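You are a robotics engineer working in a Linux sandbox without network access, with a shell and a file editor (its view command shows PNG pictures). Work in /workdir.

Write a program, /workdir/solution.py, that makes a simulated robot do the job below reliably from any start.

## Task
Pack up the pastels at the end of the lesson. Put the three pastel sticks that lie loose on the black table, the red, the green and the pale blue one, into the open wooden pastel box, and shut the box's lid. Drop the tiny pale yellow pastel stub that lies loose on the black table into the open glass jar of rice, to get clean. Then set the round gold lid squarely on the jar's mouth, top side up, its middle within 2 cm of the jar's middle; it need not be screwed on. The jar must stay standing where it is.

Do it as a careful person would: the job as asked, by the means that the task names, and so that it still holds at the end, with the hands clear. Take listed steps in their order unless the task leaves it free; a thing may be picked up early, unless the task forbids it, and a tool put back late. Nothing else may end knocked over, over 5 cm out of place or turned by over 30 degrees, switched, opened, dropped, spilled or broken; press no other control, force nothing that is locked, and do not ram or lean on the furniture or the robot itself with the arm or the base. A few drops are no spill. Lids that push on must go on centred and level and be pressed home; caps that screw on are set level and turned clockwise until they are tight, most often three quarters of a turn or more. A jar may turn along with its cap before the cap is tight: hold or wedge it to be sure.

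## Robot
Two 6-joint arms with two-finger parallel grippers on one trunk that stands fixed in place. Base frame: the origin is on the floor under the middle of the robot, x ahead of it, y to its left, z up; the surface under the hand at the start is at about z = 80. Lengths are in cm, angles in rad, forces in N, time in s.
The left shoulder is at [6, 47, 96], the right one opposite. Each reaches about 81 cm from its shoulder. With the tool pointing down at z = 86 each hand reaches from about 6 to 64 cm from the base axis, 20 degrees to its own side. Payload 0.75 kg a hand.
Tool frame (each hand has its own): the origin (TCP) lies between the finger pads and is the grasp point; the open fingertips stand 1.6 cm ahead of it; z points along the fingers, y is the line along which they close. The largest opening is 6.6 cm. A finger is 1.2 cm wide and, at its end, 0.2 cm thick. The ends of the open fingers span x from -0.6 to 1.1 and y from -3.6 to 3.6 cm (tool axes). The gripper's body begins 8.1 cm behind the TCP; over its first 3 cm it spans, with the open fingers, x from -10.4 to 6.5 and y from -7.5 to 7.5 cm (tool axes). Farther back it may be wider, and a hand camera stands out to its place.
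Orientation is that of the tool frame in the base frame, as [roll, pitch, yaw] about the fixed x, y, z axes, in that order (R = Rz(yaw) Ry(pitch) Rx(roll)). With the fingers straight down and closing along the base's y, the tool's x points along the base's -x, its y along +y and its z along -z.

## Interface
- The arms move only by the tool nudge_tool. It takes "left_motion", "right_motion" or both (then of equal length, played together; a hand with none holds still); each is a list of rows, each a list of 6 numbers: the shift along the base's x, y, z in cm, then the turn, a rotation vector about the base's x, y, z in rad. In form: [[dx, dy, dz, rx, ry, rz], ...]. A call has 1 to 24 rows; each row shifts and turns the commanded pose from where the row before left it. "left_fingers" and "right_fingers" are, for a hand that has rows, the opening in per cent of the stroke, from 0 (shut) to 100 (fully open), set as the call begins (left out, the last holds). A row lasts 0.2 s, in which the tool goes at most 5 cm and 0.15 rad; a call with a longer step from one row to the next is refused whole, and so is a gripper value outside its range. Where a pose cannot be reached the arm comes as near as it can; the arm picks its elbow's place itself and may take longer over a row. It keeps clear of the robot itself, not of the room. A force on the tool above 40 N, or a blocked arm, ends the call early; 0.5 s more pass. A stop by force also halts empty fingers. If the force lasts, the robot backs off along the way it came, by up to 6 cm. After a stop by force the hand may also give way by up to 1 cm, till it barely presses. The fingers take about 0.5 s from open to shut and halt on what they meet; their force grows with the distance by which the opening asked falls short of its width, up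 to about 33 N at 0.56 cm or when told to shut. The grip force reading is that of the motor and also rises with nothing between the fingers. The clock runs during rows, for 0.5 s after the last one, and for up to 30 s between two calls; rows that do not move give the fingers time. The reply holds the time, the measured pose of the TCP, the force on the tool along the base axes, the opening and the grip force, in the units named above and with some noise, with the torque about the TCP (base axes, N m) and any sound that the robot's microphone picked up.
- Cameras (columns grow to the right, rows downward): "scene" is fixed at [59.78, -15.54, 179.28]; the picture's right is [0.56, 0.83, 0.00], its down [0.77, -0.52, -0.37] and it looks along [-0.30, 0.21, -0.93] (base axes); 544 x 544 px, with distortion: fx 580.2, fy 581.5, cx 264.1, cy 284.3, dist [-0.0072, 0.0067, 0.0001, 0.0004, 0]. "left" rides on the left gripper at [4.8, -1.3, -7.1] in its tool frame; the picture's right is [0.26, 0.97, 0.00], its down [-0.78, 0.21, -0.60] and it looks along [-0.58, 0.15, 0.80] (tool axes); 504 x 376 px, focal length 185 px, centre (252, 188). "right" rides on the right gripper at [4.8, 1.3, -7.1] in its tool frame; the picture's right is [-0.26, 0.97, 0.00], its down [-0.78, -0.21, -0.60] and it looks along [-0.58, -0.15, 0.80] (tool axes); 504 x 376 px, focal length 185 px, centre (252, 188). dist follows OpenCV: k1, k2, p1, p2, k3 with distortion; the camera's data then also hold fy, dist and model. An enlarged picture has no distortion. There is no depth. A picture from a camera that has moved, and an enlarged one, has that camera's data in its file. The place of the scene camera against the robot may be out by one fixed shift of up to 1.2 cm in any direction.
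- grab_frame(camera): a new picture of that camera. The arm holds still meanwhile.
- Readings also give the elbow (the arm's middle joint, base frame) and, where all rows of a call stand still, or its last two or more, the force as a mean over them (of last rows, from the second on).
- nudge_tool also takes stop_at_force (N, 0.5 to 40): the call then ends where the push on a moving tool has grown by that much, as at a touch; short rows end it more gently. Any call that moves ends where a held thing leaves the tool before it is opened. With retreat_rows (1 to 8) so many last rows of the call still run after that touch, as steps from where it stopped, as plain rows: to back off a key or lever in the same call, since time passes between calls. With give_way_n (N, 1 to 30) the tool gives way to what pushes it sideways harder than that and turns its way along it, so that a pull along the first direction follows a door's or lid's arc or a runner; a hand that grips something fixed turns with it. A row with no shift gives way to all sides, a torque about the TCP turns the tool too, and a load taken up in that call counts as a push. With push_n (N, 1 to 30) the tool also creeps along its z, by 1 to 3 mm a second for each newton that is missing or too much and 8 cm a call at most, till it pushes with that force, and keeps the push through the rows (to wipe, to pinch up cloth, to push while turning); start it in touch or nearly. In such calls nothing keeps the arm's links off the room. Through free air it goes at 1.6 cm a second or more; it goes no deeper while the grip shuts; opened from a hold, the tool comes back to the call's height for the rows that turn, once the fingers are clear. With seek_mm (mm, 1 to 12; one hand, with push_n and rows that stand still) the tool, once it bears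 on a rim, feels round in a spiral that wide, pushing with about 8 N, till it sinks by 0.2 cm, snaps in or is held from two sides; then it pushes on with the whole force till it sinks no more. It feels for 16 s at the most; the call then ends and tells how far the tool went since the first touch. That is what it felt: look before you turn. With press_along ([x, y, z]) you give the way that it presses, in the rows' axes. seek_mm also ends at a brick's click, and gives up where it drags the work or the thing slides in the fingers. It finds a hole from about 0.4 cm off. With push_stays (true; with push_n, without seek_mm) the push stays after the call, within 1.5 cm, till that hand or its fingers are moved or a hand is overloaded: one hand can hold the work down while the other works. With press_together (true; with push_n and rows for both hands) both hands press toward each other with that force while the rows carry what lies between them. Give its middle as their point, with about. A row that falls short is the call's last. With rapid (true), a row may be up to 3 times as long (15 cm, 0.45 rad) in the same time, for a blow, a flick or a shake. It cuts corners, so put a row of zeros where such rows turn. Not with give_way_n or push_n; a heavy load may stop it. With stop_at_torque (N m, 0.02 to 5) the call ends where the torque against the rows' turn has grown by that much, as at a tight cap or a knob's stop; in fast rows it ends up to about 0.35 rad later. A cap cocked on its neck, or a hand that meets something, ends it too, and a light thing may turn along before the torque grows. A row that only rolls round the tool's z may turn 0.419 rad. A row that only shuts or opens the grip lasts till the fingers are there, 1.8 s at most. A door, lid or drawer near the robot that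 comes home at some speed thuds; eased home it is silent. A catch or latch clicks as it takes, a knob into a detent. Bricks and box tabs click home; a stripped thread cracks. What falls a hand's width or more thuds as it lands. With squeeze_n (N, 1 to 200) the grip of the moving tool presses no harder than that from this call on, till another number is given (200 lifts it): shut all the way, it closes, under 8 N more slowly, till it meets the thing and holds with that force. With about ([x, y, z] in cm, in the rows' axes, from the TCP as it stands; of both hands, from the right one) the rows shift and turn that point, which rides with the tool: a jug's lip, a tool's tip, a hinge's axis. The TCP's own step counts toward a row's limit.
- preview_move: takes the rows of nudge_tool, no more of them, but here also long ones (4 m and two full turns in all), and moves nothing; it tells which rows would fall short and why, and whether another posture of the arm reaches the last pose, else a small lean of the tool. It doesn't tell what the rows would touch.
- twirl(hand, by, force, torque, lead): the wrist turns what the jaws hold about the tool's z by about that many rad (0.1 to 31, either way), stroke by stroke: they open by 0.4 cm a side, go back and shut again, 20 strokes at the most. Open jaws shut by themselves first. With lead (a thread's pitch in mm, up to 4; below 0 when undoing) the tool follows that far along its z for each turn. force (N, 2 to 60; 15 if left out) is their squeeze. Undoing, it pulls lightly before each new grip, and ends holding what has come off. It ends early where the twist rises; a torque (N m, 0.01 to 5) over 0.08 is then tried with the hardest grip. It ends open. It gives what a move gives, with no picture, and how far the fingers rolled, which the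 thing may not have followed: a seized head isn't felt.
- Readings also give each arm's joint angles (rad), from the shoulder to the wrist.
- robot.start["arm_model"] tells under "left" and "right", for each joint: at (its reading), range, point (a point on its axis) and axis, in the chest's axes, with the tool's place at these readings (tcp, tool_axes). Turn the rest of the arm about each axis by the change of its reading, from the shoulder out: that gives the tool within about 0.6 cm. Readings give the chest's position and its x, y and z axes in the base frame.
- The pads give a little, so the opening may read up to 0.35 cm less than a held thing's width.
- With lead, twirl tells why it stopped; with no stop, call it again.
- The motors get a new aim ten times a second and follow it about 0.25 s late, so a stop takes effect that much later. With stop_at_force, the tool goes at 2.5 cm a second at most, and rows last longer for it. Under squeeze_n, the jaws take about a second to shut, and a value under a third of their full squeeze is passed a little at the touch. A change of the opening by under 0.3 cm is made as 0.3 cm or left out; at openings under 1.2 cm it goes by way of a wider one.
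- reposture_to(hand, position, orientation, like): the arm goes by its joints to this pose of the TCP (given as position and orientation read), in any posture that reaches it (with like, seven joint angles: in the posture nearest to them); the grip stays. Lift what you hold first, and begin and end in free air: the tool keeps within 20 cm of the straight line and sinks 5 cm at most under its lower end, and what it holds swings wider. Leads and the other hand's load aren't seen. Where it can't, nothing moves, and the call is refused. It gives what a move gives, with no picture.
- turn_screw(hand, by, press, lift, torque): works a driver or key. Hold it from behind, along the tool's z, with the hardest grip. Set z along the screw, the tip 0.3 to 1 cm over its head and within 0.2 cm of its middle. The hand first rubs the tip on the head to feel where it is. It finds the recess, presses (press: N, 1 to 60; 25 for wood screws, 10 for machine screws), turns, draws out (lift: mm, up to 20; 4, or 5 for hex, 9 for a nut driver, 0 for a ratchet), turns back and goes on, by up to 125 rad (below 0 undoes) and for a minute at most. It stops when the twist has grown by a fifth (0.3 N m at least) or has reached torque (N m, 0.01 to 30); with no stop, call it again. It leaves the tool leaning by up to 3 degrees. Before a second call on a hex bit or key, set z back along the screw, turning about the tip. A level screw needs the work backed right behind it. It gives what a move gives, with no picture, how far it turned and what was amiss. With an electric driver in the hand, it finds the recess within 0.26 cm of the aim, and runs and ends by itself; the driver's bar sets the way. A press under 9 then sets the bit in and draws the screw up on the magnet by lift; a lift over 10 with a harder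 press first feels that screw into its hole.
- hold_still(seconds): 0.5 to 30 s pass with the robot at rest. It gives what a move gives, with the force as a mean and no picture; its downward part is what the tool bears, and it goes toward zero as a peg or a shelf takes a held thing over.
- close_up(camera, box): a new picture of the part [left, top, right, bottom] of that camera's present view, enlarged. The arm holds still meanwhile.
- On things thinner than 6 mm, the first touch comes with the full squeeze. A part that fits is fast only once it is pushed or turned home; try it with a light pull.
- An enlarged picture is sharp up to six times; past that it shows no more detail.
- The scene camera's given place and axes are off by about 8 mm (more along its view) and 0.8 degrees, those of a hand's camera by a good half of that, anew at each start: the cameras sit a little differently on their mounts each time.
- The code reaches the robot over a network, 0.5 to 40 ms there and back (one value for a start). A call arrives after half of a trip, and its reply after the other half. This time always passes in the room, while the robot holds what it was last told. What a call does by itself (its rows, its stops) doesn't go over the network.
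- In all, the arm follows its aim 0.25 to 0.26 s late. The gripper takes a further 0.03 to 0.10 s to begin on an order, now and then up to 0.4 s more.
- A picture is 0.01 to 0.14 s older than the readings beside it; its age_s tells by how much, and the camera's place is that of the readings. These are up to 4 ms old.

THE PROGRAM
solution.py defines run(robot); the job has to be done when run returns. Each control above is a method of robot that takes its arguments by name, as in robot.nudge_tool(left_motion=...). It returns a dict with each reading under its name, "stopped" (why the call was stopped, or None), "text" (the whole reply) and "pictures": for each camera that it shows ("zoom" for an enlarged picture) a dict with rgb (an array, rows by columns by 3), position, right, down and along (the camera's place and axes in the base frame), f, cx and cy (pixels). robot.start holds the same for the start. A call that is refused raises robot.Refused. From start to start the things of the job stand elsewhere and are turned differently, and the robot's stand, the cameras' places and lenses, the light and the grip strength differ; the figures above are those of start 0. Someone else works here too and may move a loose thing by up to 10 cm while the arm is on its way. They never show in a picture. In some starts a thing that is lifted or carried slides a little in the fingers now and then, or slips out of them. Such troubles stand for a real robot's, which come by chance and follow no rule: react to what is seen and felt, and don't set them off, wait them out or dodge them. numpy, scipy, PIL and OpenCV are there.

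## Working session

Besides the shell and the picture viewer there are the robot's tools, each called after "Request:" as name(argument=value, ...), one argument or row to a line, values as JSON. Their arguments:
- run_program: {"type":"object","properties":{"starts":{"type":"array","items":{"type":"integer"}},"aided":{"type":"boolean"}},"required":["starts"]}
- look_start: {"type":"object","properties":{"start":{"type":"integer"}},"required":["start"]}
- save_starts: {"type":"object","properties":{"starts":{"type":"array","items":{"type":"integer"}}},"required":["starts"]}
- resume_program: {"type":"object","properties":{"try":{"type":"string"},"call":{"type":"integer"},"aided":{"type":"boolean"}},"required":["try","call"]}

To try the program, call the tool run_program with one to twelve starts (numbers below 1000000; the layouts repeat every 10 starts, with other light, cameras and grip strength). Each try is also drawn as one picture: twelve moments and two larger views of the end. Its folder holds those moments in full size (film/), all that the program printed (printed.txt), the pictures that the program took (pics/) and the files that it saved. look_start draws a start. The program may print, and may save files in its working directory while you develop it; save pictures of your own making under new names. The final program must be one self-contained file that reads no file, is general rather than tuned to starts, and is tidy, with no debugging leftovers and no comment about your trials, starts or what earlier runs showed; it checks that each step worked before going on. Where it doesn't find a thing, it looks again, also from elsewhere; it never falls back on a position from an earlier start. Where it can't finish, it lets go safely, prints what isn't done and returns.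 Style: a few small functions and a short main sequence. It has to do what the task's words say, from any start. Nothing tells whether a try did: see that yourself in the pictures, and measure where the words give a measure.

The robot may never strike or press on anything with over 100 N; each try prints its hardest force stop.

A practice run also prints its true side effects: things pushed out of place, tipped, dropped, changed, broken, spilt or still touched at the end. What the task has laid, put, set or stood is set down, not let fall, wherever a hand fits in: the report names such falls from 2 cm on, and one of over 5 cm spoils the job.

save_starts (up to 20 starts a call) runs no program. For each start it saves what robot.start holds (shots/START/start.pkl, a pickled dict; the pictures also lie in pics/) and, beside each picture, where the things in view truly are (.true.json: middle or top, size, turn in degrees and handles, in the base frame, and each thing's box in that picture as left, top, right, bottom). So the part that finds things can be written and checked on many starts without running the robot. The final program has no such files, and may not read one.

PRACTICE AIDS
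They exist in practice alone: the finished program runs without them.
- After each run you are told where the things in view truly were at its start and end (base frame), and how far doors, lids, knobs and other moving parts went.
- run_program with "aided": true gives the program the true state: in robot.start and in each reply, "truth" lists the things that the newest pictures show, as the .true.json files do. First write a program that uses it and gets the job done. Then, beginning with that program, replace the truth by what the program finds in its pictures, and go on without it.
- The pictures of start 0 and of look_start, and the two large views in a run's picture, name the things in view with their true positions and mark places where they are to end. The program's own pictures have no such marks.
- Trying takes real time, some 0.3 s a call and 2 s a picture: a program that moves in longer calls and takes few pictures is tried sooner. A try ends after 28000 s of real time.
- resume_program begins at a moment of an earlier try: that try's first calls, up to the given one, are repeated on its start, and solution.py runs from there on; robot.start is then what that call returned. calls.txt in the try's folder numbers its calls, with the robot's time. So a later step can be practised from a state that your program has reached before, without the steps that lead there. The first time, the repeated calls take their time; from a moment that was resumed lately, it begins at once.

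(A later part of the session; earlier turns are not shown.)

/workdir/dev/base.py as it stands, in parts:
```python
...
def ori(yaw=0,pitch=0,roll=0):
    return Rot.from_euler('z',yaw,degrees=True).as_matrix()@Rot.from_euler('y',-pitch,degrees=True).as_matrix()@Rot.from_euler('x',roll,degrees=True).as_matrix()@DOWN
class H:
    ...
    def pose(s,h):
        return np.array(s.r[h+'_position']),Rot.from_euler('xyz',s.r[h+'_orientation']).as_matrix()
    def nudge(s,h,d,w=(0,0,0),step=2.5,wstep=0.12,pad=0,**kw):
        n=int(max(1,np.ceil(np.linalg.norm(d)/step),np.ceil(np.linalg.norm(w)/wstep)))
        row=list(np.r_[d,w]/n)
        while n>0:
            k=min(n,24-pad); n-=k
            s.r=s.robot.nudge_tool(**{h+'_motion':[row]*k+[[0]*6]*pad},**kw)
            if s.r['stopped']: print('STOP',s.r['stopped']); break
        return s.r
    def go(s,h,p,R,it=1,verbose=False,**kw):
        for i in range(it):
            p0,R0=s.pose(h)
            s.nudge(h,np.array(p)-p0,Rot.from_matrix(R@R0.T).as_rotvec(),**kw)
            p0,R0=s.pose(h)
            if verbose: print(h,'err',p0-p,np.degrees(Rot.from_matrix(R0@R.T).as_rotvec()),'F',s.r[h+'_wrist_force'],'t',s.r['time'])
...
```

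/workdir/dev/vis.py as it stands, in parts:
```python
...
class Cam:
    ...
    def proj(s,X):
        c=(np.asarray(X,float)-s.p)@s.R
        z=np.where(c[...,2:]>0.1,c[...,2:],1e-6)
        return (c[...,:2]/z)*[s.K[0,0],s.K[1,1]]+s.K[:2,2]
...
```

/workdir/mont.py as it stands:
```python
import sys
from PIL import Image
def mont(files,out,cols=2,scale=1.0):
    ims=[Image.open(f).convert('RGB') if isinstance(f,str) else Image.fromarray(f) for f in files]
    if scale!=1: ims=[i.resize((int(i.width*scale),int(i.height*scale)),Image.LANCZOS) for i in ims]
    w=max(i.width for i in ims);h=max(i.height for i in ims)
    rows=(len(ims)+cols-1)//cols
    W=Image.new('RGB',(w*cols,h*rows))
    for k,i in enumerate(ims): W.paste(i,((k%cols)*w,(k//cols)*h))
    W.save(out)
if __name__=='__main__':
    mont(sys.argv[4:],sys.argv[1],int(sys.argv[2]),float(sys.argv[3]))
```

View /workdir/pics/a.png

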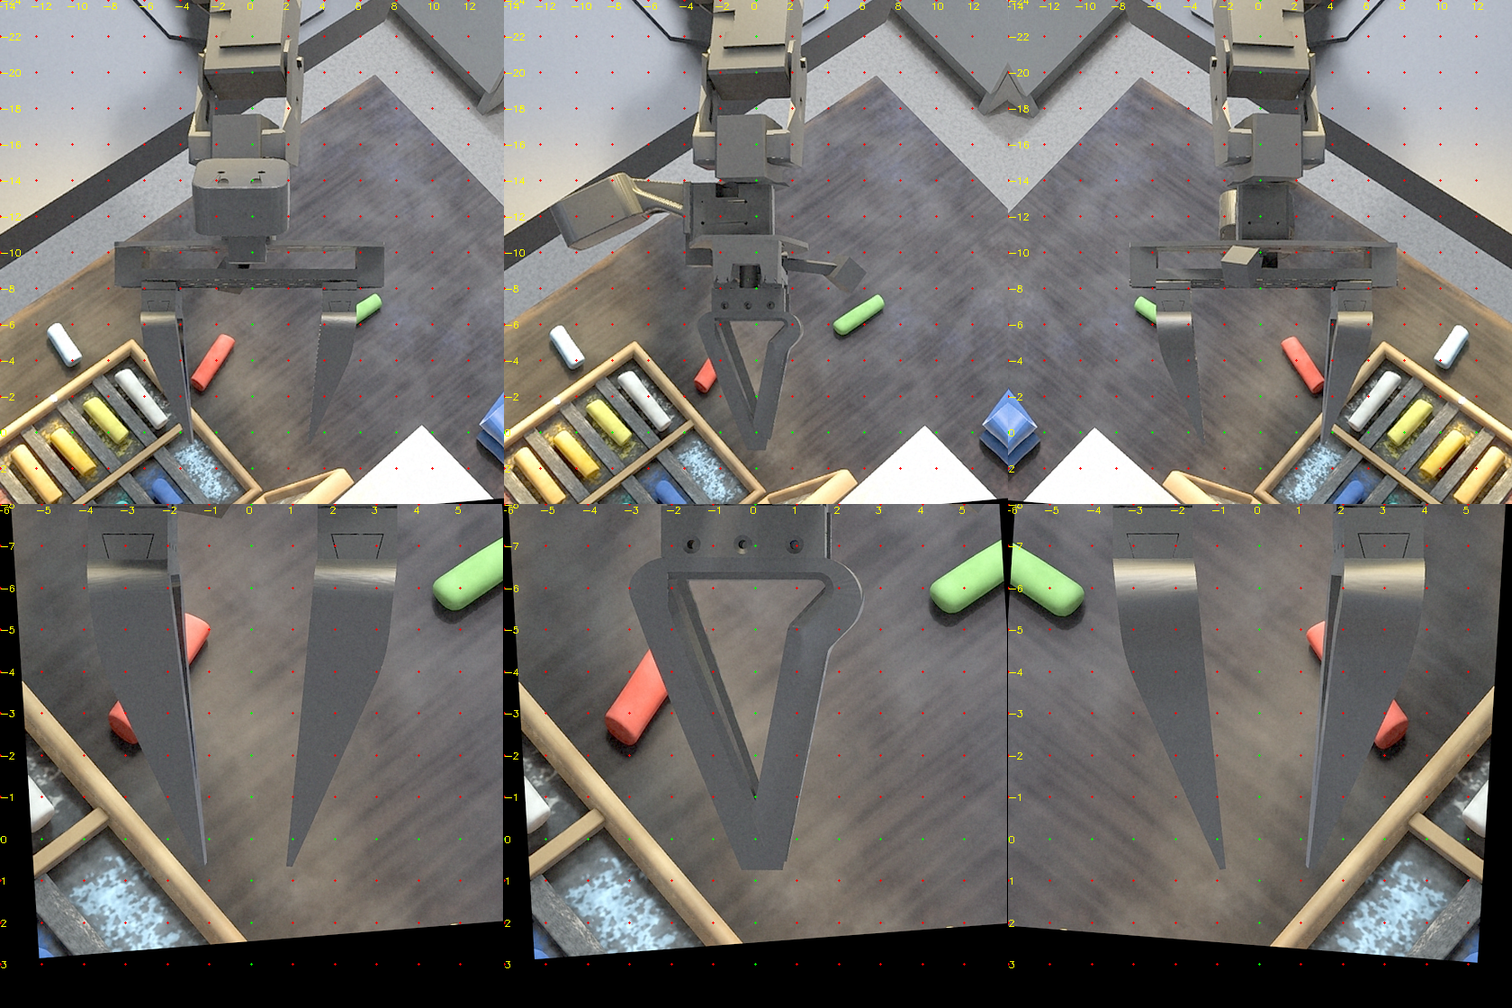

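```bash
cd /workdir
python3 - <<'EOF'
import sys; sys.path.insert(0,'dev')
from reg import *
from mont import mont
ims=[]
for s in range(8):
    d=pickle.load(open(f'shots/{s}/start.pkl','rb'))
    for side in ('left','right'):
        c=Cam(d['pictures'][side]); p=np.array(d[side+'_position']); R=Rot.from_euler('xyz',d[side+'_orientation']).as_matrix()
        im=cv2.resize((255*(c.rgb[110:230,150:354]/255.)**0.6).astype(np.uint8),None,fx=1.8,fy=1.8,interpolation=cv2.INTER_CUBIC)
        for y in (-3.3,3.3):
            for x in (-0.35,0.7):
                u=(c.proj(p+R@[x,y,1.6])-[150,110])*1.8
                cv2.circle(im,tuple(int(a) for a in u),1,(255,0,0),-1)
        ims.append(im)
        if s==0: print(R.T@(c.p-p),R.T@c.R)
mont(ims,'pics/a.png',4)
EOF
```

```text
[ 4.88 -1.38 -7.01] [[ 0.26 -0.78 -0.58]
 [ 0.97  0.2   0.15]
 [-0.   -0.6   0.8 ]]
[ 4.86  1.17 -7.12] [[-0.26 -0.78 -0.58]
 [ 0.97 -0.21 -0.15]
 [-0.   -0.6   0.8 ]]
```

View /workdir/pics/a.png

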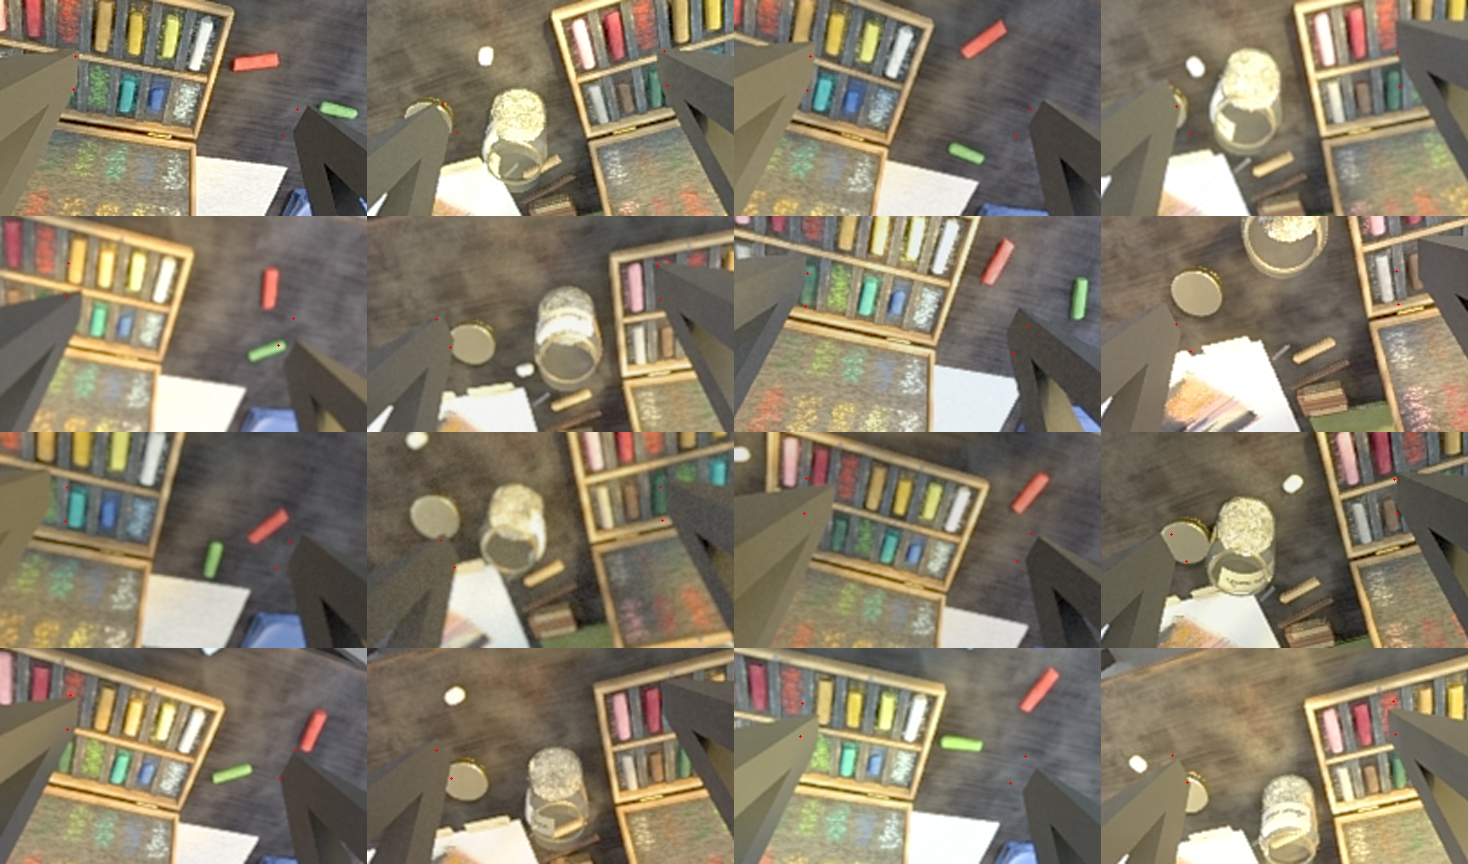

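```bash
cd /workdir; cat > dev/fing.py <<'EOF'
from reg import *
from mont import mont
from scipy.optimize import minimize
from scipy.ndimage import map_coordinates
def edges(m,w,n=24,dmax=3.8):
    h,sa,sb,toe,so,th,g=m
    d=np.linspace(0.15,dmax,n); E=[]
    for s in (1,-1):
        y=w/2+g
        E.append(np.c_[h+sa*d,s*(y+toe*d),-d])
        E.append(np.c_[-h-sb*d,s*(y+toe*d),-d])
        E.append(np.c_[h+sa*d,s*(y+th+so*d),-d])
        E.append(np.c_[np.linspace(-h,h,n)*.8,np.full(n,s*y),np.zeros(n)])
    return np.array(E)
def toolcam(pic,r,side):
    c=Cam(pic); p=np.array(r[side+'_position']); R=Rot.from_euler('xyz',r[side+'_orientation']).as_matrix()
    c.p=R.T@(c.p-p); c.R=R.T@c.R; return c
def draw(c,E):
    im=(255*(c.rgb/255.)**0.6).astype(np.uint8).copy()
    for u in c.proj(E).reshape(-1,2): cv2.circle(im,(int(u[0]),int(u[1])),0,(255,0,0),-1)
    return im
EOF
python3 - <<'EOF'
import sys; sys.path.insert(0,'dev')
from fing import *
L=pickle.load(open('runs/004_start0/log.pkl','rb'))
for e in L:
    if e['tag'] in ('left','right'):
        c=toolcam(e['pic'],e['r'],e['tag']); print(e['tag'],c.p,end='; ')
Z=[(toolcam(e['pic'],e['r'],'left'),e['r']['left_grip_width']) for e in L if e['tag']=='fingz']
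# hand-read points in the enlarged pictures: (picture, finger sign, corner) -> pixel
pts=[(0,-1,1,(111,70)),(0,-1,-1,(107,104)),(0,1,1,(429,147)),(0,1,-1,(409,184)),
     (1,-1,1,(683-504,87)),(1,1,1,(877-504,134)),(1,1,-1,(859-504,173)),(2,-1,1,(229,473-376)),(2,1,1,(326,498-376)),(2,1,-1,(311,541-376))]
def f(v):
    o=[]
    for k,s,a,uv in pts:
        c,w=Z[k]; o+=list(c.proj(v[:3]+[a*v[3],s*(w/2+v[4]),0])-uv)
    return o
r=least_squares(f,[0.2,0,1.6,0.5,0]); print('\n',r.x,np.array(r.fun))
m=[r.x[3],0.23,0.4,0.096,0.43,0.15,r.x[4]]
def score(v,Zs):
    t=0
    for c,w,gx,gy in Zs:
        uv=c.proj(edges(v[3:],w)+v[:3]); d=uv[:,-1]-uv[:,0]; n=d[:,::-1]*[1,-1]/np.linalg.norm(d,axis=1)[:,None]
        co=[uv[...,1]-.5,uv[...,0]-.5]
        g=np.abs(map_coordinates(gx,co,order=1)*n[:,:1]+map_coordinates(gy,co,order=1)*n[:,1:])
        t+=np.tanh(g*8).mean()
    return -t
v=np.r_[r.x[:3],m]
for sg in (4,2,1):
    Zs=[]
    for c,w in Z[:3]:
        g=cv2.GaussianBlur(np.log(c.rgb.mean(2).astype(np.float32)+10),(0,0),sg)*sg
        Zs.append((c,w,cv2.Sobel(g,-1,1,0)/8,cv2.Sobel(g,-1,0,1)/8))
    v=minimize(score,v,args=(Zs,),method='Nelder-Mead',options=dict(initial_simplex=np.vstack([v,v+np.eye(10)*0.015*sg]),maxfev=4000,adaptive=True)).x
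    print(np.round(v,3).tolist(),score(v,Zs))
mont([draw(c,edges(v[3:],w)+v[:3]) for c,w in Z],'pics/a.png',2,1.2)
EOF
```

```text
left [ 4.91 -1.4  -7.02]; left [ 4.94 -1.38 -7.02]; left [ 4.91 -1.39 -7.05]; left [ 4.94 -1.37 -7.06]; left [ 4.91 -1.37 -7.07]; left [ 4.92 -1.16 -7.01]; left [ 4.85 -1.12 -7.03]; left [ 4.85 -1.11 -7.03]; left [ 4.86 -1.12 -7.02]; left [ 4.84 -1.13 -7.01]; left [ 4.84 -1.13 -7.04]; right [ 4.84  1.16 -7.07]; right [ 4.85  1.17 -7.09]; right [ 4.87  1.2  -7.1 ]; right [ 4.77  1.17 -7.11]; right [ 4.88  1.19 -7.1 ]; right [ 4.89  1.21 -7.09]; 
 [0.52 0.07 1.42 0.47 0.03] [-0.66 -0.68 -0.02  8.89  0.73 -0.06  0.87 -1.84 -0.05 -0.72  0.06 -0.6   0.87 -2.94 -1.32  1.63 -0.18  0.41 -0.04 -4.8 ]
[0.444, 0.107, 1.507, 0.499, 0.211, 0.342, 0.089, 0.428, 0.144, 0.038] -1.8489070439786812
[0.453, 0.107, 1.505, 0.499, 0.207, 0.34, 0.09, 0.432, 0.158, 0.031] -1.7852730912439787
[0.456, 0.107, 1.497, 0.509, 0.199, 0.345, 0.095, 0.438, 0.144, 0.028] -1.586529674987081
```

View /workdir/pics/a.png

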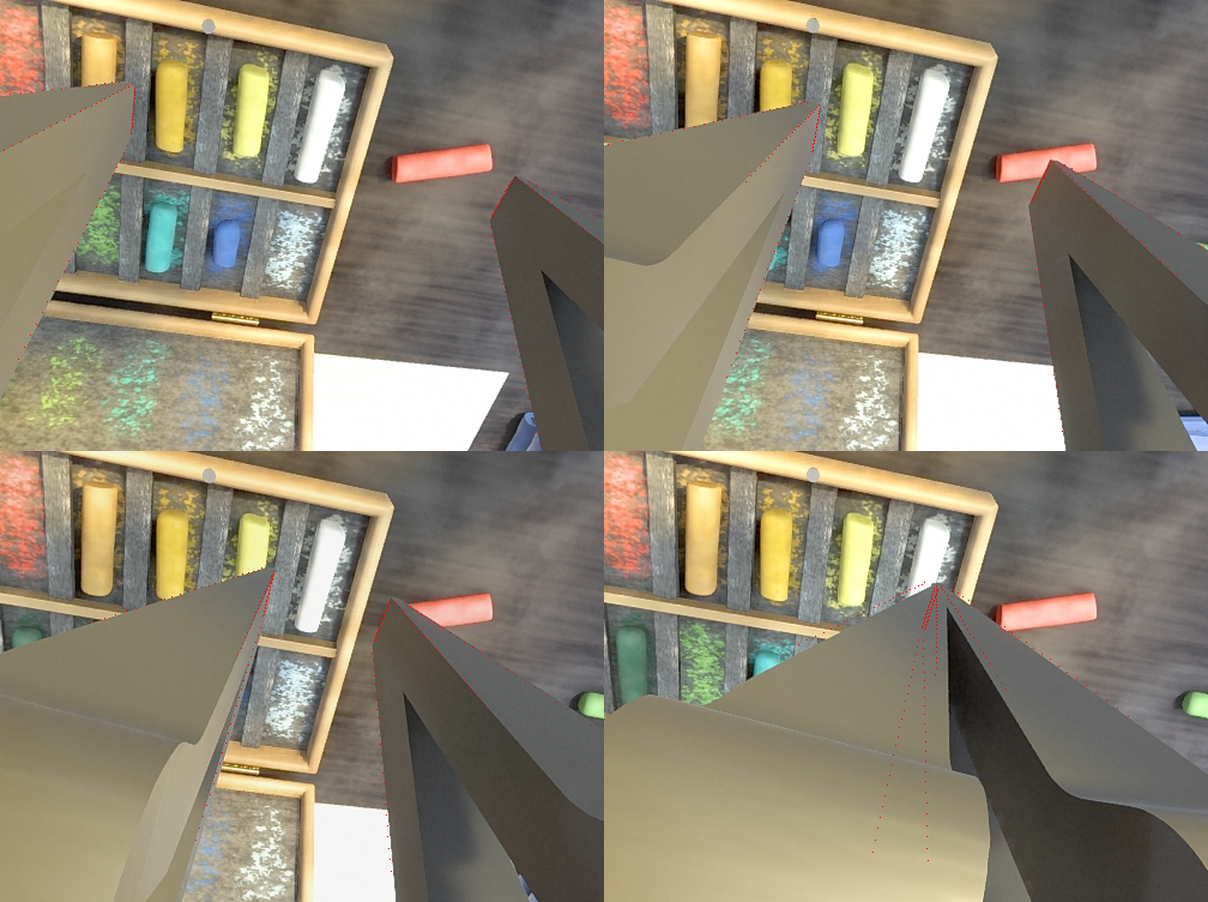

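```bash
cd /workdir; cat >> dev/fing.py <<'EOF'
M0=[0.5,0.2,0.345,0.095,0.435,0.145,0.03]
def grads(c,sg):
    g=cv2.GaussianBlur(np.log(c.rgb.astype(np.float32)+10),(0,0),sg)*sg
    return cv2.Sobel(g,-1,1,0)/8,cv2.Sobel(g,-1,0,1)/8
def edgescore(c,G,E,gain=12):
    uv=c.proj(E).astype(np.float32)  # (...,edge,pt,2)
    d=uv[...,-1,:]-uv[...,0,:]; n=d[...,::-1]*[1,-1]/np.linalg.norm(d,axis=-1)[...,None]
    sh=uv.shape[:-1]; m=(uv-.5).reshape(-1,sh[-1]*sh[-2],2)
    gx,gy=[cv2.remap(g,m,None,cv2.INTER_LINEAR).reshape(sh+(3,)) for g in G]
    gn=np.linalg.norm(gx*n[...,None,:1]+gy*n[...,None,1:],axis=-1); gt=np.linalg.norm(gx*n[...,None,1:]-gy*n[...,None,:1],axis=-1)
    return (np.tanh(gain*gn)*gn**2/(gn**2+4*gt**2+1e-5)).mean((-1,-2))
def findtips(views):
    a=np.arange(-1.2,1.21,0.12); best=np.array([0.25,0,1.6])
    for step,sg in ((0.12,1.5),(0.03,0.9),(0.01,0.7)):
        a=np.arange(-10,11)*step if step>0.1 else np.arange(-5,6)*step
        off=best+np.stack(np.meshgrid(a,a,a),-1).reshape(-1,3)
        s=sum(edgescore(c,grads(c,sg*c.K[0,0]/185),edges(M0,w,12)[None]+off[:,None,None]) for c,w in views)
        best=off[s.argmax()]
    return best,s.max()/len(views)
EOF
python3 - <<'EOF'
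import sys; sys.path.insert(0,'dev')
from fing import *
L=pickle.load(open('runs/004_start0/log.pkl','rb'))
for e in L:
    if e['tag'] in ('left','right','fingz','fing'):
        s=e['cam']; c=toolcam(e['pic'],e['r'],s); t=time.time(); b,sc=findtips([(c,e['r'][s+'_grip_width'])]); print(e['tag'],b-c.p,round(sc,2),end='; ')
print(time.time()-t)
ims=[];B=[]
for s in range(20):
    d=pickle.load(open(f'shots/{s}/start.pkl','rb'))
    for side in ('left','right'):
        c=toolcam(d['pictures'][side],d,side); b,sc=findtips([(c,6.59)]); B.append(b); print(s,side[0],b,round(sc,2),end='; ')
        ims.append(draw(c,edges(M0,6.59,10)+b)[115:235,150:354])
print(np.mean(B,0),np.std(B,0))
mont(ims,'pics/a.png',6,1.2)
EOF
```

```text
left [-4.41  1.52  8.42] 0.72; left [-4.43  1.51  8.47] 0.75; left [-4.44  1.51  8.47] 0.8; left [-4.44  1.5   8.53] 0.83; left [-4.42  1.49  8.42] 0.79; left [-4.43  1.52  8.45] 0.7; left [-4.42  1.5   8.39] 0.75; left [-4.4  1.5  8.4] 0.77; left [-4.41  1.5   8.36] 0.82; left [-4.4   1.5   8.36] 0.81; left [-4.4   1.5   8.36] 0.77; fing [-4.45  1.51  8.52] 0.77; fingz [-4.44  1.51  8.5 ] 0.68; fing [-4.46  1.51  8.58] 0.7; fingz [-4.49  1.52  8.68] 0.73; fing [-4.41  1.48  8.4 ] 0.74; fingz [-4.42  1.48  8.44] 0.83; fing [-3.56  2.13  9.84] 0.47; fingz [-3.45  1.97  9.49] 0.46; right [-4.58 -1.39  8.79] 0.72; right [-4.59 -1.39  8.83] 0.67; right [-4.58 -1.4   8.86] 0.78; right [-4.59 -1.38  8.83] 0.81; right [-4.56 -1.38  8.74] 0.75; right [-4.58 -1.42  8.79] 0.79; 0.1381053924560547
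0 l [0.45 0.13 1.48] 0.78; 0 r [ 0.29 -0.22  1.67] 0.67; 1 l [0.65 0.13 1.51] 0.72; 1 r [1.   0.03 1.75] 0.63; 2 l [-0.52  0.47  1.66] 0.83; 2 r [ 0.03 -0.04  2.17] 0.65; 3 l [ 0.39 -0.21  2.33] 0.71; 3 r [1.23 0.37 0.97] 0.76; 4 l [ 0.91 -0.22  0.82] 0.68; 4 r [0.29 0.15 1.79] 0.59; 5 l [-0.16  0.64  2.38] 0.71; 5 r [ 0.55 -0.05  1.16] 0.67; 6 l [-0.01  0.14  1.92] 0.76; 6 r [0.5  0.13 1.87] 0.56; 7 l [-0.06  0.46  1.58] 0.78; 7 r [-0.19 -0.11  2.  ] 0.65; 8 l [0.64 0.58 1.64] 0.8; 8 r [1.07 0.31 0.69] 0.59; 9 l [-0.16  0.07  2.24] 0.77; 9 r [ 0.49 -0.09  0.49] 0.71; 10 l [0.13 0.28 1.53] 0.74; 10 r [0.6  0.18 0.7 ] 0.63; 11 l [ 0.37 -0.16  1.5 ] 0.63; 11 r [1.05 0.08 0.79] 0.64; 12 l [ 0.22 -0.29  1.92] 0.7; 12 r [ 1.25 -0.28  0.62] 0.52; 13 l [ 0.11 -0.42  1.74] 0.76; 13 r [-0.33 -0.17  2.66] 0.66; 14 l [ 0.3  -0.47  1.29] 0.63; 14 r [0.22 0.24 1.41] 0.67; 15 l [ 0.51 -0.22  1.91] 0.69; 15 r [0.18 0.3  1.46] 0.71; 16 l [0.28 0.38 1.95] 0.79; 16 r [ 0.89 -0.32  1.72] 0.61; 17 l [ 0.09 -0.08  2.22] 0.77; 17 r [ 0.07 -0.28  1.44] 0.66; 18 l [-0.53  0.61  1.58] 0.83; 18 r [0.97 0.51 1.38] 0.65; 19 l [ 0.33 -0.23  1.71] 0.77; 19 r [ 1.01 -0.79  0.96] 0.46; [0.38 0.04 1.57] [0.46 0.32 0.51]
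```

View /workdir/pics/a.png

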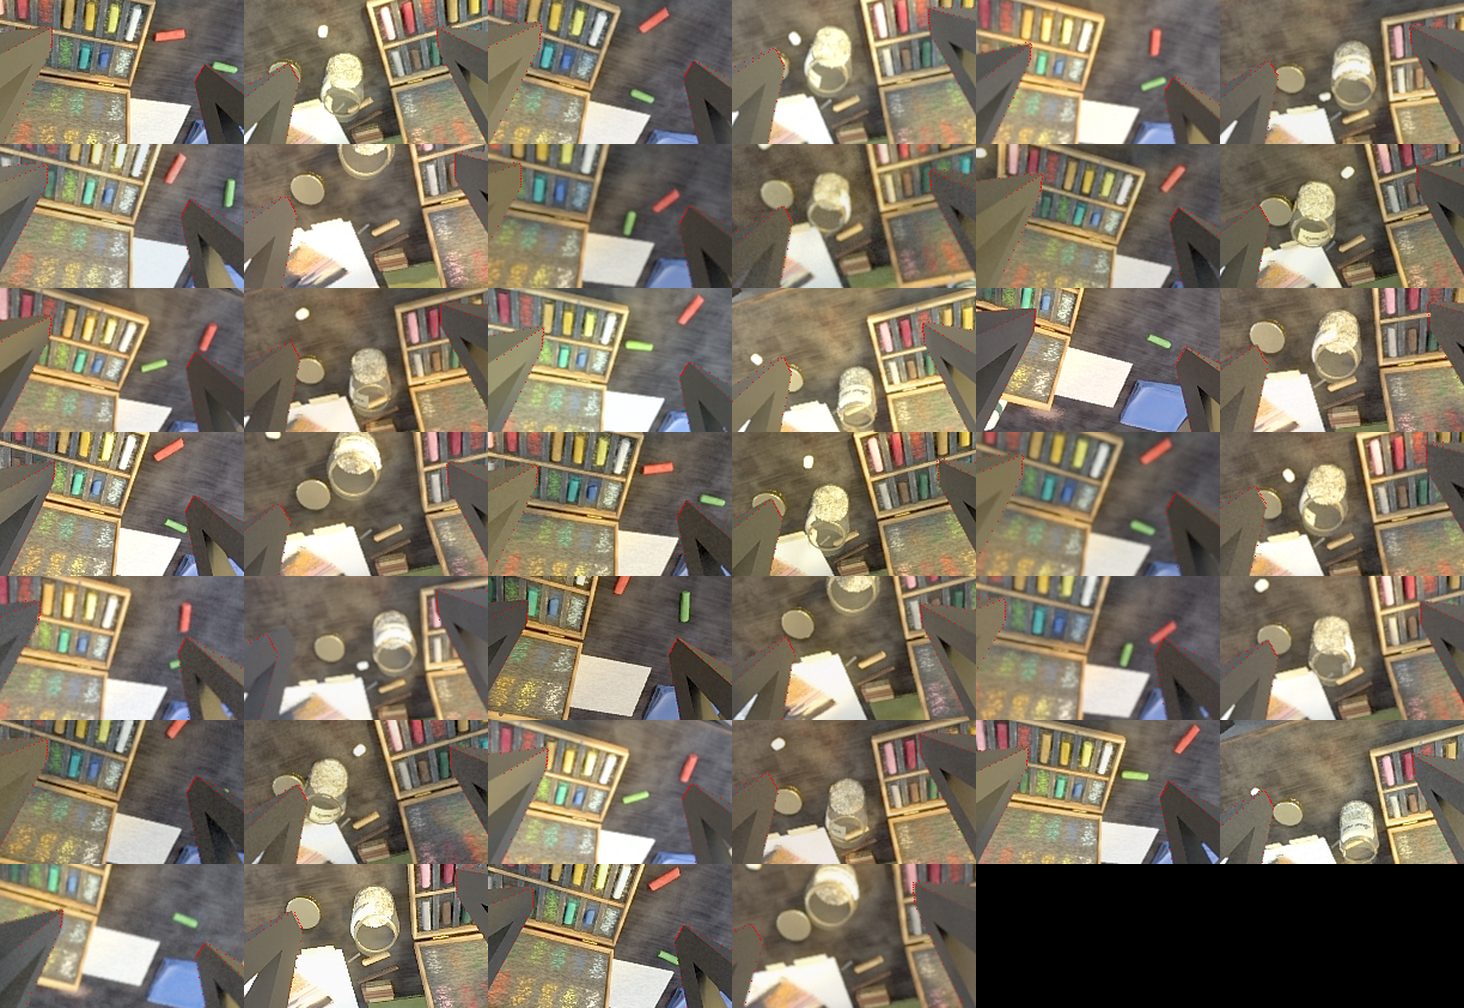

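```bash
cd /workdir
cat > dev/p3.py <<'EOF'
def fk(m,q):
    R=np.eye(3); t=np.zeros(3); ax=[];pt=[]
    for i in (0,1,3,4,5,6):
        a=np.array(m['axis'][i]); p=np.array(m['point'][i])
        ax.append(R@a); pt.append(R@p+t)
        r=Rot.from_rotvec(a/np.linalg.norm(a)*(q[len(ax)-1]-m['at'][i])).as_matrix()
        t=t+R@(p-r@p); R=R@r
    p=R@m['tcp']+t
    J=np.vstack([np.cross(ax,p-np.array(pt)).T,np.array(ax).T])
    return p+[0,0,96],R@np.array(m['tool_axes']).T,J
def run(robot):
    h=H(robot); out=[]
    for side,P,R0 in (('left',[38,2,95],ori(0,25)),('left',[32,30,90],ori(-50,25)),('right',[38,-22,100],ori())):
        m=robot.start['arm_model'][side]
        h.go(side,P,R0,it=2)
        q=lambda: np.delete(h.r[side+'_joint angles'],2)
        p,R,J=fk(m,q()); print('fk check',p-h.pose(side)[0],np.degrees(Rot.from_matrix(R@h.pose(side)[1].T).as_rotvec()))
        qc=q().copy(); q0=qc.copy()
        seq=[0.01]*4+[-0.01]*9+[0.005]*10+[0]*2+[-0.04,0,0.06,0,0]
        for d in seq:
            p0,Ra,_=fk(m,qc); qc=qc+d*np.array([1,-1,-1,1,1,1]); p1,Rb,_=fk(m,qc)
            h.nudge(side,p1-p0,Rot.from_matrix(Rb@Ra.T).as_rotvec(),step=5)
            J=fk(m,q())[2]; tau=J.T@np.r_[np.array(h.r[side+'_wrist_force'])/100,h.r[side+'_moment']]
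            print('%5.0f'%(1000*(qc-q0)[0]),'q',(1000*(q()-q0)*[1,-1,-1,1,1,1]).round().astype(int),'lag',(1000*(qc-q())*[1,-1,-1,1,1,1]).round().astype(int),'tau',(tau*[1,-1,-1,1,1,1]).round(1))
        h.go(side,[26,40 if side=='left' else -40,108],ori())
EOF
cat dev/base.py dev/p3.py > solution.py
```

```text
(no output)
```

Request:
run_program(
  starts=[0],
  aided=true,
)

```text
start 0: the program ran to its end; ended at 84 s after 99 calls; force stops 0; side effects: none; picture: runs/006_start0/film.png
truly, at the start (base frame, cm): scarlet pastel middle [36.9, 20.1, 80.6], turned 109.0 degrees; wooden pastel box middle [40.0, 2.0, 81.1], turned -90.0 degrees; leaf green pastel middle [41.2, 33.3, 80.6], turned 87.0 degrees; sky blue pastel middle [28.1, 11.0, 80.7], turned 174.0 degrees; pastel box lid middle [51.9, 2.0, 90.5], turned to 104.0 degrees (shut 0.0, open 104.0); butter pastel stub middle [34.0, -20.4, 80.7], turned -31.0 degrees; rice jar middle [42.6, -19.3, 86.4], turned -21.0 degrees; jar lid middle [40.0, -31.0, 80.7], turned -90.0 degrees; lemon pastel middle [35.7, 9.4, 81.5], turned 3.0 degrees; gold pastel middle [36.3, 5.5, 81.4], turned 2.0 degrees; white pastel middle [36.0, 12.9, 81.5], turned -1.0 degrees; ochre pastel middle [36.0, 2.1, 81.5], turned -1.0 degrees; rose pastel middle [35.8, -8.9, 81.4], turned 1.0 degrees; crimson pastel middle [36.0, -5.2, 81.4], turned 0.0 degrees; cobalt pastel middle [43.8, 9.2, 81.4], turned 2.0 degrees; turquoise pastel middle [44.1, 5.6, 81.4], turned -2.0 degrees
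truly, at the end (base frame, cm): scarlet pastel middle [36.9, 20.1, 80.6], turned 109.0 degrees; wooden pastel box middle [40.0, 2.0, 81.1], turned -90.0 degrees; leaf green pastel middle [41.2, 33.3, 80.6], turned 87.0 degrees; sky blue pastel middle [28.1, 11.0, 80.7], turned 174.0 degrees; pastel box lid middle [51.9, 2.0, 90.5], turned to 104.0 degrees (shut 0.0, open 104.0); butter pastel stub middle [34.0, -20.4, 80.7], turned -31.0 degrees; rice jar middle [42.6, -19.3, 86.4], turned -21.0 degrees; jar lid middle [40.0, -31.0, 80.7], turned -90.0 degrees; white pastel middle [36.0, 12.9, 81.5], turned -1.0 degrees; cream pastel middle [53.8, -47.4, 80.7], turned -52.0 degrees; lemon pastel middle [35.7, 9.4, 81.5], turned 3.0 degrees; graphite stick middle [52.1, -24.1, 80.3], turned 122.0 degrees; rose pastel middle [35.8, -8.9, 81.4], turned 1.0 degrees; oak moulding sample middle [53.0, -19.5, 80.5], turned 108.0 degrees; cobalt pastel middle [43.8, 9.2, 81.4], turned 2.0 degrees; gold pastel middle [36.3, 5.5, 81.4], turned 2.0 degrees
truly, parts that move: pastel box lid turns from 0 (shut) to 104 (open) degrees: 104 at the start, 104 to 104 on the way, 104 at the end
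 30 35 41 39] lag [ 7 37 10  5 -1  1] tau [-0.5 -3.6 -2.4 -0.5 -0.5 -0. ]
   30 q [29  5 30 31 30 35] lag [ 1 25  0 -1  0 -5] tau [ 0.4  0.9  5.   0.5 -2.9  0. ]
   20 q [21  7 26 21 28 28] lag [-1 13 -6 -1 -8 -8] tau [ 0.2  1.3  3.8  0.3 -1.7  0.1]
   10 q [10  7 14  8 14 20] lag [  0   3  -4   2  -4 -10] tau [ 0.2  2.3  3.6  0.3 -1.1  0. ]
    0 q [0 5 2 1 2 2] lag [ 0 -5 -2 -1 -2 -2] tau [ 0.2  2.8  2.9  0.2 -0.2  0. ]
  -10 q [-11  -6  -7  -7  -7  -6] lag [ 1 -4 -3 -3 -3 -4] tau [ 0.3  2.7  2.7  0.3 -0.2  0.1]
  -20 q [-21 -16 -16 -19 -17 -15] lag [ 1 -4 -4 -1 -3 -5] tau [-0.   2.5  2.6  0.1 -0.2  0. ]
  -30 q [-30 -23 -31 -30 -29 -20] lag [  0  -7   1   0  -1 -10] tau [ 0.3  2.3  2.3  0.3 -0.1  0.1]
  -40 q [-39 -35 -38 -39 -38 -34] lag [-1 -5 -2 -1 -2 -6] tau [ 0.3  2.8  2.8  0.2 -0.2  0. ]
  -50 q [-49 -44 -51 -47 -52 -41] lag [-1 -6  1 -3  2 -9] tau [ 0.2  2.3  2.5  0.2 -0.2  0.1]
  -45 q [-49 -44 -52 -49 -50 -41] lag [ 4 -1  7  4  5 -4] tau [-0.3 -0.1 -2.8  0.   1.6 -0. ]
  -40 q [-47 -46 -52 -44 -48 -40] lag [ 7  6 12  4  8  0] tau [-0.5 -0.4 -2.1 -0.4  1.  -0. ]
  -35 q [-40 -46 -49 -39 -40 -33] lag [ 5 11 14  4  5 -2] tau [-0.1 -1.6 -3.7 -0.1  1.6 -0. ]
  -30 q [-35 -46 -47 -35 -34 -31] lag [ 5 16 17  5  4  1] tau [-0.1 -1.7 -1.9 -0.2  0.5 -0. ]
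  -25 q [-28 -44 -42 -33 -31 -24] lag [ 3 19 17  8  6 -1] tau [-0.4 -2.6 -3.6 -0.3  0.9 -0. ]
  -20 q [-23 -44 -38 -28 -29 -20] lag [ 3 24 18  8  9  0] tau [-0.2 -3.4 -3.5 -0.2  0.4 -0.1]
  -15 q [-18 -44 -31 -25 -20 -13] lag [ 3 29 16 10  5 -2] tau [-0.1 -3.3 -3.3 -0.2  0.3 -0.1]
  -10 q [-14 -42 -28 -18 -19 -13] lag [ 4 32 18  8  9  3] tau [-0.7 -3.5 -2.6 -0.5 -0.3 -0.1]
   -5 q [-11 -39 -23 -11 -13  -3] lag [ 6 34 18  6  8 -2] tau [-0.3 -3.7 -2.9 -0.2 -0.2 -0. ]
    0 q [ -6 -35 -16  -6  -3   2] lag [ 6 35 16  6  3 -2] tau [-0.3 -3.7 -2.7 -0.3 -0.4 -0.1]
    0 q [ -6 -33 -14  -6  -3   2] lag [ 6 33 14  6  3 -2] tau [-0.4 -3.3 -2.1 -0.4 -0.6 -0. ]
    0 q [ -6 -33 -14  -6  -3   2] lag [ 6 33 14  6  3 -2] tau [-0.6 -3.4 -2.3 -0.5 -0.5 -0.1]
  -40 q [-40 -35 -38 -37 -38 -33] lag [ 0 -5 -2 -3 -2 -7] tau [ 0.1  2.6  2.5  0.1 -0.1  0. ]
  -40 q [-42 -35 -40 -37 -40 -34] lag [ 2 -5  0 -3  0 -6] tau [ 0.5  2.2  2.3  0.4 -0.1  0. ]
   20 q [ 12 -16   3  14  13  21] lag [ 8 36 17  6  7 -1] tau [-0.2 -3.7 -2.7 -0.3 -0.3 -0. ]
   20 q [ 15 -16   7  15  14  23] lag [ 5 36 13  5  6 -3] tau [-0.4 -3.2 -2.2 -0.4 -0.5 -0. ]
   20 q [ 15 -14   7  15  14  23] lag [ 5 34 13  5  6 -3] tau [-0.1 -2.9 -1.5 -0.2 -0.8 -0. ]
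```

```bash
cd /workdir; head -62 runs/006_start0/printed.txt
```

```text
fk check [0.05 0.05 0.03] [ 0.01 -0.02  0.08]
   10 q [13 -2 14  2 10 16] lag [-3 12 -4  8  0 -6] tau [-0.8 -0.8 -3.   0.1  2.4 -0.1]
   20 q [20 -2 28 14 21 16] lag [ 0 22 -8  6 -1  4] tau [-1.2 -2.8 -4.8  0.4  2.6 -0. ]
   30 q [30 -2 33 27 28 29] lag [ 0 32 -3  3  2  1] tau [-0.7 -3.9 -3.9  0.4  1.4 -0.1]
   40 q [40 -2 54 32 47 42] lag [  0  42 -14   8  -7  -2] tau [-0.3 -3.8 -3.3  0.4  0.9 -0.1]
   30 q [35 -2 51 28 35 33] lag [ -5  32 -21   2  -5  -3] tau [ 1.1  1.4  4.3 -0.2 -3.   0. ]
   20 q [27  0 40 20 24 29] lag [ -7  20 -20   0  -4  -9] tau [ 1.1  2.2  4.1 -0.3 -2.4  0. ]
   10 q [14  0 26  9  9 19] lag [ -4  10 -16   1   1  -9] tau [ 0.2  1.9  2.8 -0.3 -1.3  0.1]
    0 q [ 6  0 10 -3 -2  9] lag [ -6   0 -10   3   2  -9] tau [ 0.3  2.7  2.3 -0.3 -0.5  0.1]
  -10 q [ -5 -10   7 -10  -7  -5] lag [ -5   0 -17   0  -3  -5] tau [ 0.2  2.9  2.3 -0.3 -0.4  0. ]
  -20 q [-14 -21  -4 -22 -16  -7] lag [ -6   1 -16   2  -4 -13] tau [ 0.3  3.3  2.5 -0.3 -0.4  0.1]
  -30 q [-26 -31 -16 -31 -26 -21] lag [ -4   1 -14   1  -4  -9] tau [ 0.5  3.1  2.6 -0.3 -0.6  0.1]
  -40 q [-33 -42 -23 -42 -35 -30] lag [ -7   2 -17   2  -5 -10] tau [ 0.7  3.2  2.5 -0.3 -0.4  0.1]
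  -50 q [-45 -51 -37 -52 -51 -40] lag [ -5   1 -13   2   1 -10] tau [-0.   2.8  2.1 -0.4 -0.3  0. ]
  -45 q [-45 -51 -38 -49 -51 -40] lag [ 0  6 -7  4  6 -5] tau [-1.3 -0.2 -2.4 -0.1  1.7 -0. ]
  -40 q [-38 -51 -37 -47 -44 -37] lag [-2 11 -3  7  4 -3] tau [-1.  -1.5 -4.2  0.4  2.6 -0.1]
  -35 q [-35 -51 -37 -42 -44 -35] lag [ 0 16  2  7  9  0] tau [-0.6 -0.9 -2.1  0.1  1.3 -0.1]
  -30 q [-29 -51 -21 -35 -28 -30] lag [-1 21 -9  5 -2  0] tau [-0.5 -0.7 -1.2  0.   0.8 -0. ]
  -25 q [-24 -51 -21 -35 -31 -23] lag [-1 26 -4 10  6 -2] tau [-0.1 -0.4  0.6 -0.2 -0.7 -0. ]
  -20 q [-21 -51 -18 -26 -23 -16] lag [ 1 31 -2  6  3 -4] tau [-0.5 -3.8 -3.8  0.5  1.3 -0.1]
  -15 q [-15 -51 -16 -22 -19 -14] lag [ 0 36  1  7  4 -1] tau [-0.3 -3.7 -3.3  0.5  0.8 -0.1]
  -10 q [-10 -51 -11 -15 -16 -11] lag [ 0 41  1  5  6  1] tau [ 0.4 -2.1  0.7 -0.  -1.4 -0. ]
   -5 q [ -5 -49  -2  -8  -9  -2] lag [ 0 44 -3  3  4 -3] tau [-0.2 -4.1 -2.6  0.4  0.1 -0. ]
   -0 q [ -1 -49   5  -1  -2  -2] lag [ 1 49 -5  1  2  2] tau [-0.2 -4.2 -2.   0.4 -0.4 -0. ]
   -0 q [  0 -49   5  -1  -2  -2] lag [ 0 49 -5  1  2  2] tau [ 0.1 -3.8 -2.   0.4 -0.2 -0. ]
   -0 q [  0 -49   7  -1  -2  -2] lag [ 0 49 -7  1  2  2] tau [-0.7 -4.1 -2.   0.2 -0.3 -0. ]
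  -40 q [-36 -47 -23 -35 -35 -33] lag [ -4   7 -17  -5  -5  -7] tau [ 0.5  2.5  2.7 -0.3 -1.   0.1]
  -40 q [-36 -47 -26 -36 -37 -33] lag [ -4   7 -14  -4  -3  -7] tau [ 0.9  2.6  2.9 -0.2 -1.1  0.1]
   20 q [ 18 -28  24  11  19  19] lag [ 2 48 -4  9  1  1] tau [-0.  -4.6 -2.8  0.5  0.  -0.1]
   20 q [ 20 -28  28  16  21  21] lag [ 0 48 -8  4 -1 -1] tau [ 0.7 -3.  -0.3  0.3 -1.1 -0. ]
   20 q [ 20 -28  28  16  21  21] lag [ 0 48 -8  4 -1 -1] tau [-0.3 -2.9 -0.3 -0.  -1.  -0. ]
fk check [-0.01  0.02 -0.03] [ 0.03  0.11 -0.03]
   10 q [ 14   0   2 -10   7  35] lag [ -4  10   8  20   3 -25] tau [-0.  -1.5 -3.5 -0.3  1.1  0. ]
   20 q [28  0 16 -8 17 54] lag [ -8  20   4  28   3 -34] tau [-0.3 -2.1 -3.2 -0.3  0.7  0. ]
   30 q [32  0 21 23 21 38] lag [-2 30  9  7  9 -8] tau [-0.1 -3.1 -2.8 -0.3  0.2 -0. ]
   40 q [44  7 33 20 35 59] lag [ -4  33   7  20   5 -19] tau [-0.1 -3.1 -2.7 -0.3  0.1 -0. ]
   30 q [37  8 31 23 28 42] lag [ -7  22  -1   7   2 -12] tau [-0.2  0.1  2.8  0.2 -1.2  0. ]
   20 q [30  8 28  6 22 38] lag [-10  12  -8  14  -2 -18] tau [-0.   1.2  2.6  0.3 -0.8  0. ]
   10 q [14  7 18  7 14 16] lag [-4  3 -8  3 -4 -6] tau [ 0.2  2.2  2.3  0.2 -0.2 -0. ]
    0 q [  7  -4   9 -10   3  10] lag [ -7   4  -9  10  -3 -10] tau [ 0.   2.1  2.5  0.3 -0.4  0.1]
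  -10 q [ -8 -13  -3  -7  -6 -11] lag [-2  3 -7 -3 -4  1] tau [ 0.2  2.   2.2  0.3 -0.2  0.1]
  -20 q [-13 -21 -14 -24 -20 -14] lag [-7  1 -6  4  0 -6] tau [ 0.4  2.2  2.6  0.5 -0.3  0.1]
  -30 q [-24 -32 -26 -35 -30 -25] lag [-6  2 -4  5  0 -5] tau [-0.2  1.8  2.6  0.2 -0.6  0. ]
  -40 q [-34 -40 -33 -49 -37 -26] lag [ -6   0  -7   9  -3 -14] tau [ 0.1  2.   2.3  0.3 -0.3  0. ]
  -50 q [-43 -53 -44 -56 -49 -37] lag [ -7   3  -6   6  -1 -13] tau [ 0.   2.1  2.6  0.2 -0.4  0. ]
  -45 q [-38 -53 -44 -56 -49 -32] lag [ -7   8  -1  11   4 -13] tau [ 0.5  0.8  0.2  0.1  0.1 -0. ]
  -40 q [-34 -53 -44 -57 -41 -21] lag [ -6  13   4  17   1 -19] tau [ 0.2 -0.8 -2.9 -0.2  1.3 -0.1]
  -35 q [-33 -53 -42 -54 -41 -19] lag [ -2  18   7  19   6 -16] tau [ 0.  -1.6 -3.  -0.4  1.  -0.1]
  -30 q [-29 -53 -37 -40 -30 -23] lag [-1 23  7 10  0 -7] tau [ 0.2 -2.  -2.6 -0.2  0.6 -0. ]
  -25 q [-22 -53 -31 -40 -27 -12] lag [ -3  28   6  15   2 -13] tau [-0.3 -2.6 -2.5 -0.2  0.2  0. ]
  -20 q [-12 -49 -30 -36 -25   2] lag [ -8  29  10  16   5 -22] tau [ 0.2 -2.5 -1.7 -0.1  0.1 -0.1]
  -15 q [ -8 -47 -23 -31 -23   2] lag [ -7  32   8  16   8 -17] tau [-0.  -3.1 -2.4 -0.3  0.2 -0. ]
  -10 q [ -3 -42 -16 -29 -18  10] lag [ -7  32   6  19   8 -20] tau [-0.1 -3.1 -3.  -0.3  0.3 -0. ]
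   -5 q [ -1 -39 -12  -8 -13  -2] lag [-4 34  7  3  8 -3] tau [ 0.1 -3.  -2.5 -0.3  0.2 -0.1]
    0 q [  2 -33  -5 -14  -2  10] lag [ -2  33   5  14   2 -10] tau [-0.5 -3.3 -2.9 -0.4  0.1  0. ]
    0 q [  2 -33  -5 -15  -2  10] lag [ -2  33   5  15   2 -10] tau [ 0.  -2.8 -2.2 -0.1  0.   0. ]
    0 q [  2 -33  -3 -15  -2  10] lag [ -2  33   3  15   2 -10] tau [-0.5 -2.8 -2.2 -0.3 -0.   0. ]
  -40 q [-34 -44 -37 -47 -46 -28] lag [ -6   4  -3   7   6 -12] tau [-0.2  1.9  2.2  0.1 -0.3  0. ]
  -40 q [-34 -46 -37 -54 -48 -23] lag [ -6   6  -3  14   8 -17] tau [-0.2  1.5  1.9  0.1 -0.5  0.1]
   20 q [ 25 -14  11  -5  12  43] lag [ -5  34   9  25   8 -23] tau [ 0.4 -3.1 -2.6 -0.3  0.2 -0.1]
   20 q [ 27 -13  12  -3  14  43] lag [ -7  33   8  23   6 -23] tau [ 0.1 -3.  -2.7 -0.4  0.2 -0.1]
   20 q [ 27 -13  14  -3  14  43] lag [ -7  33   6  23   6 -23] tau [-0.1 -2.9 -2.3 -0.4  0.  -0.1]
```

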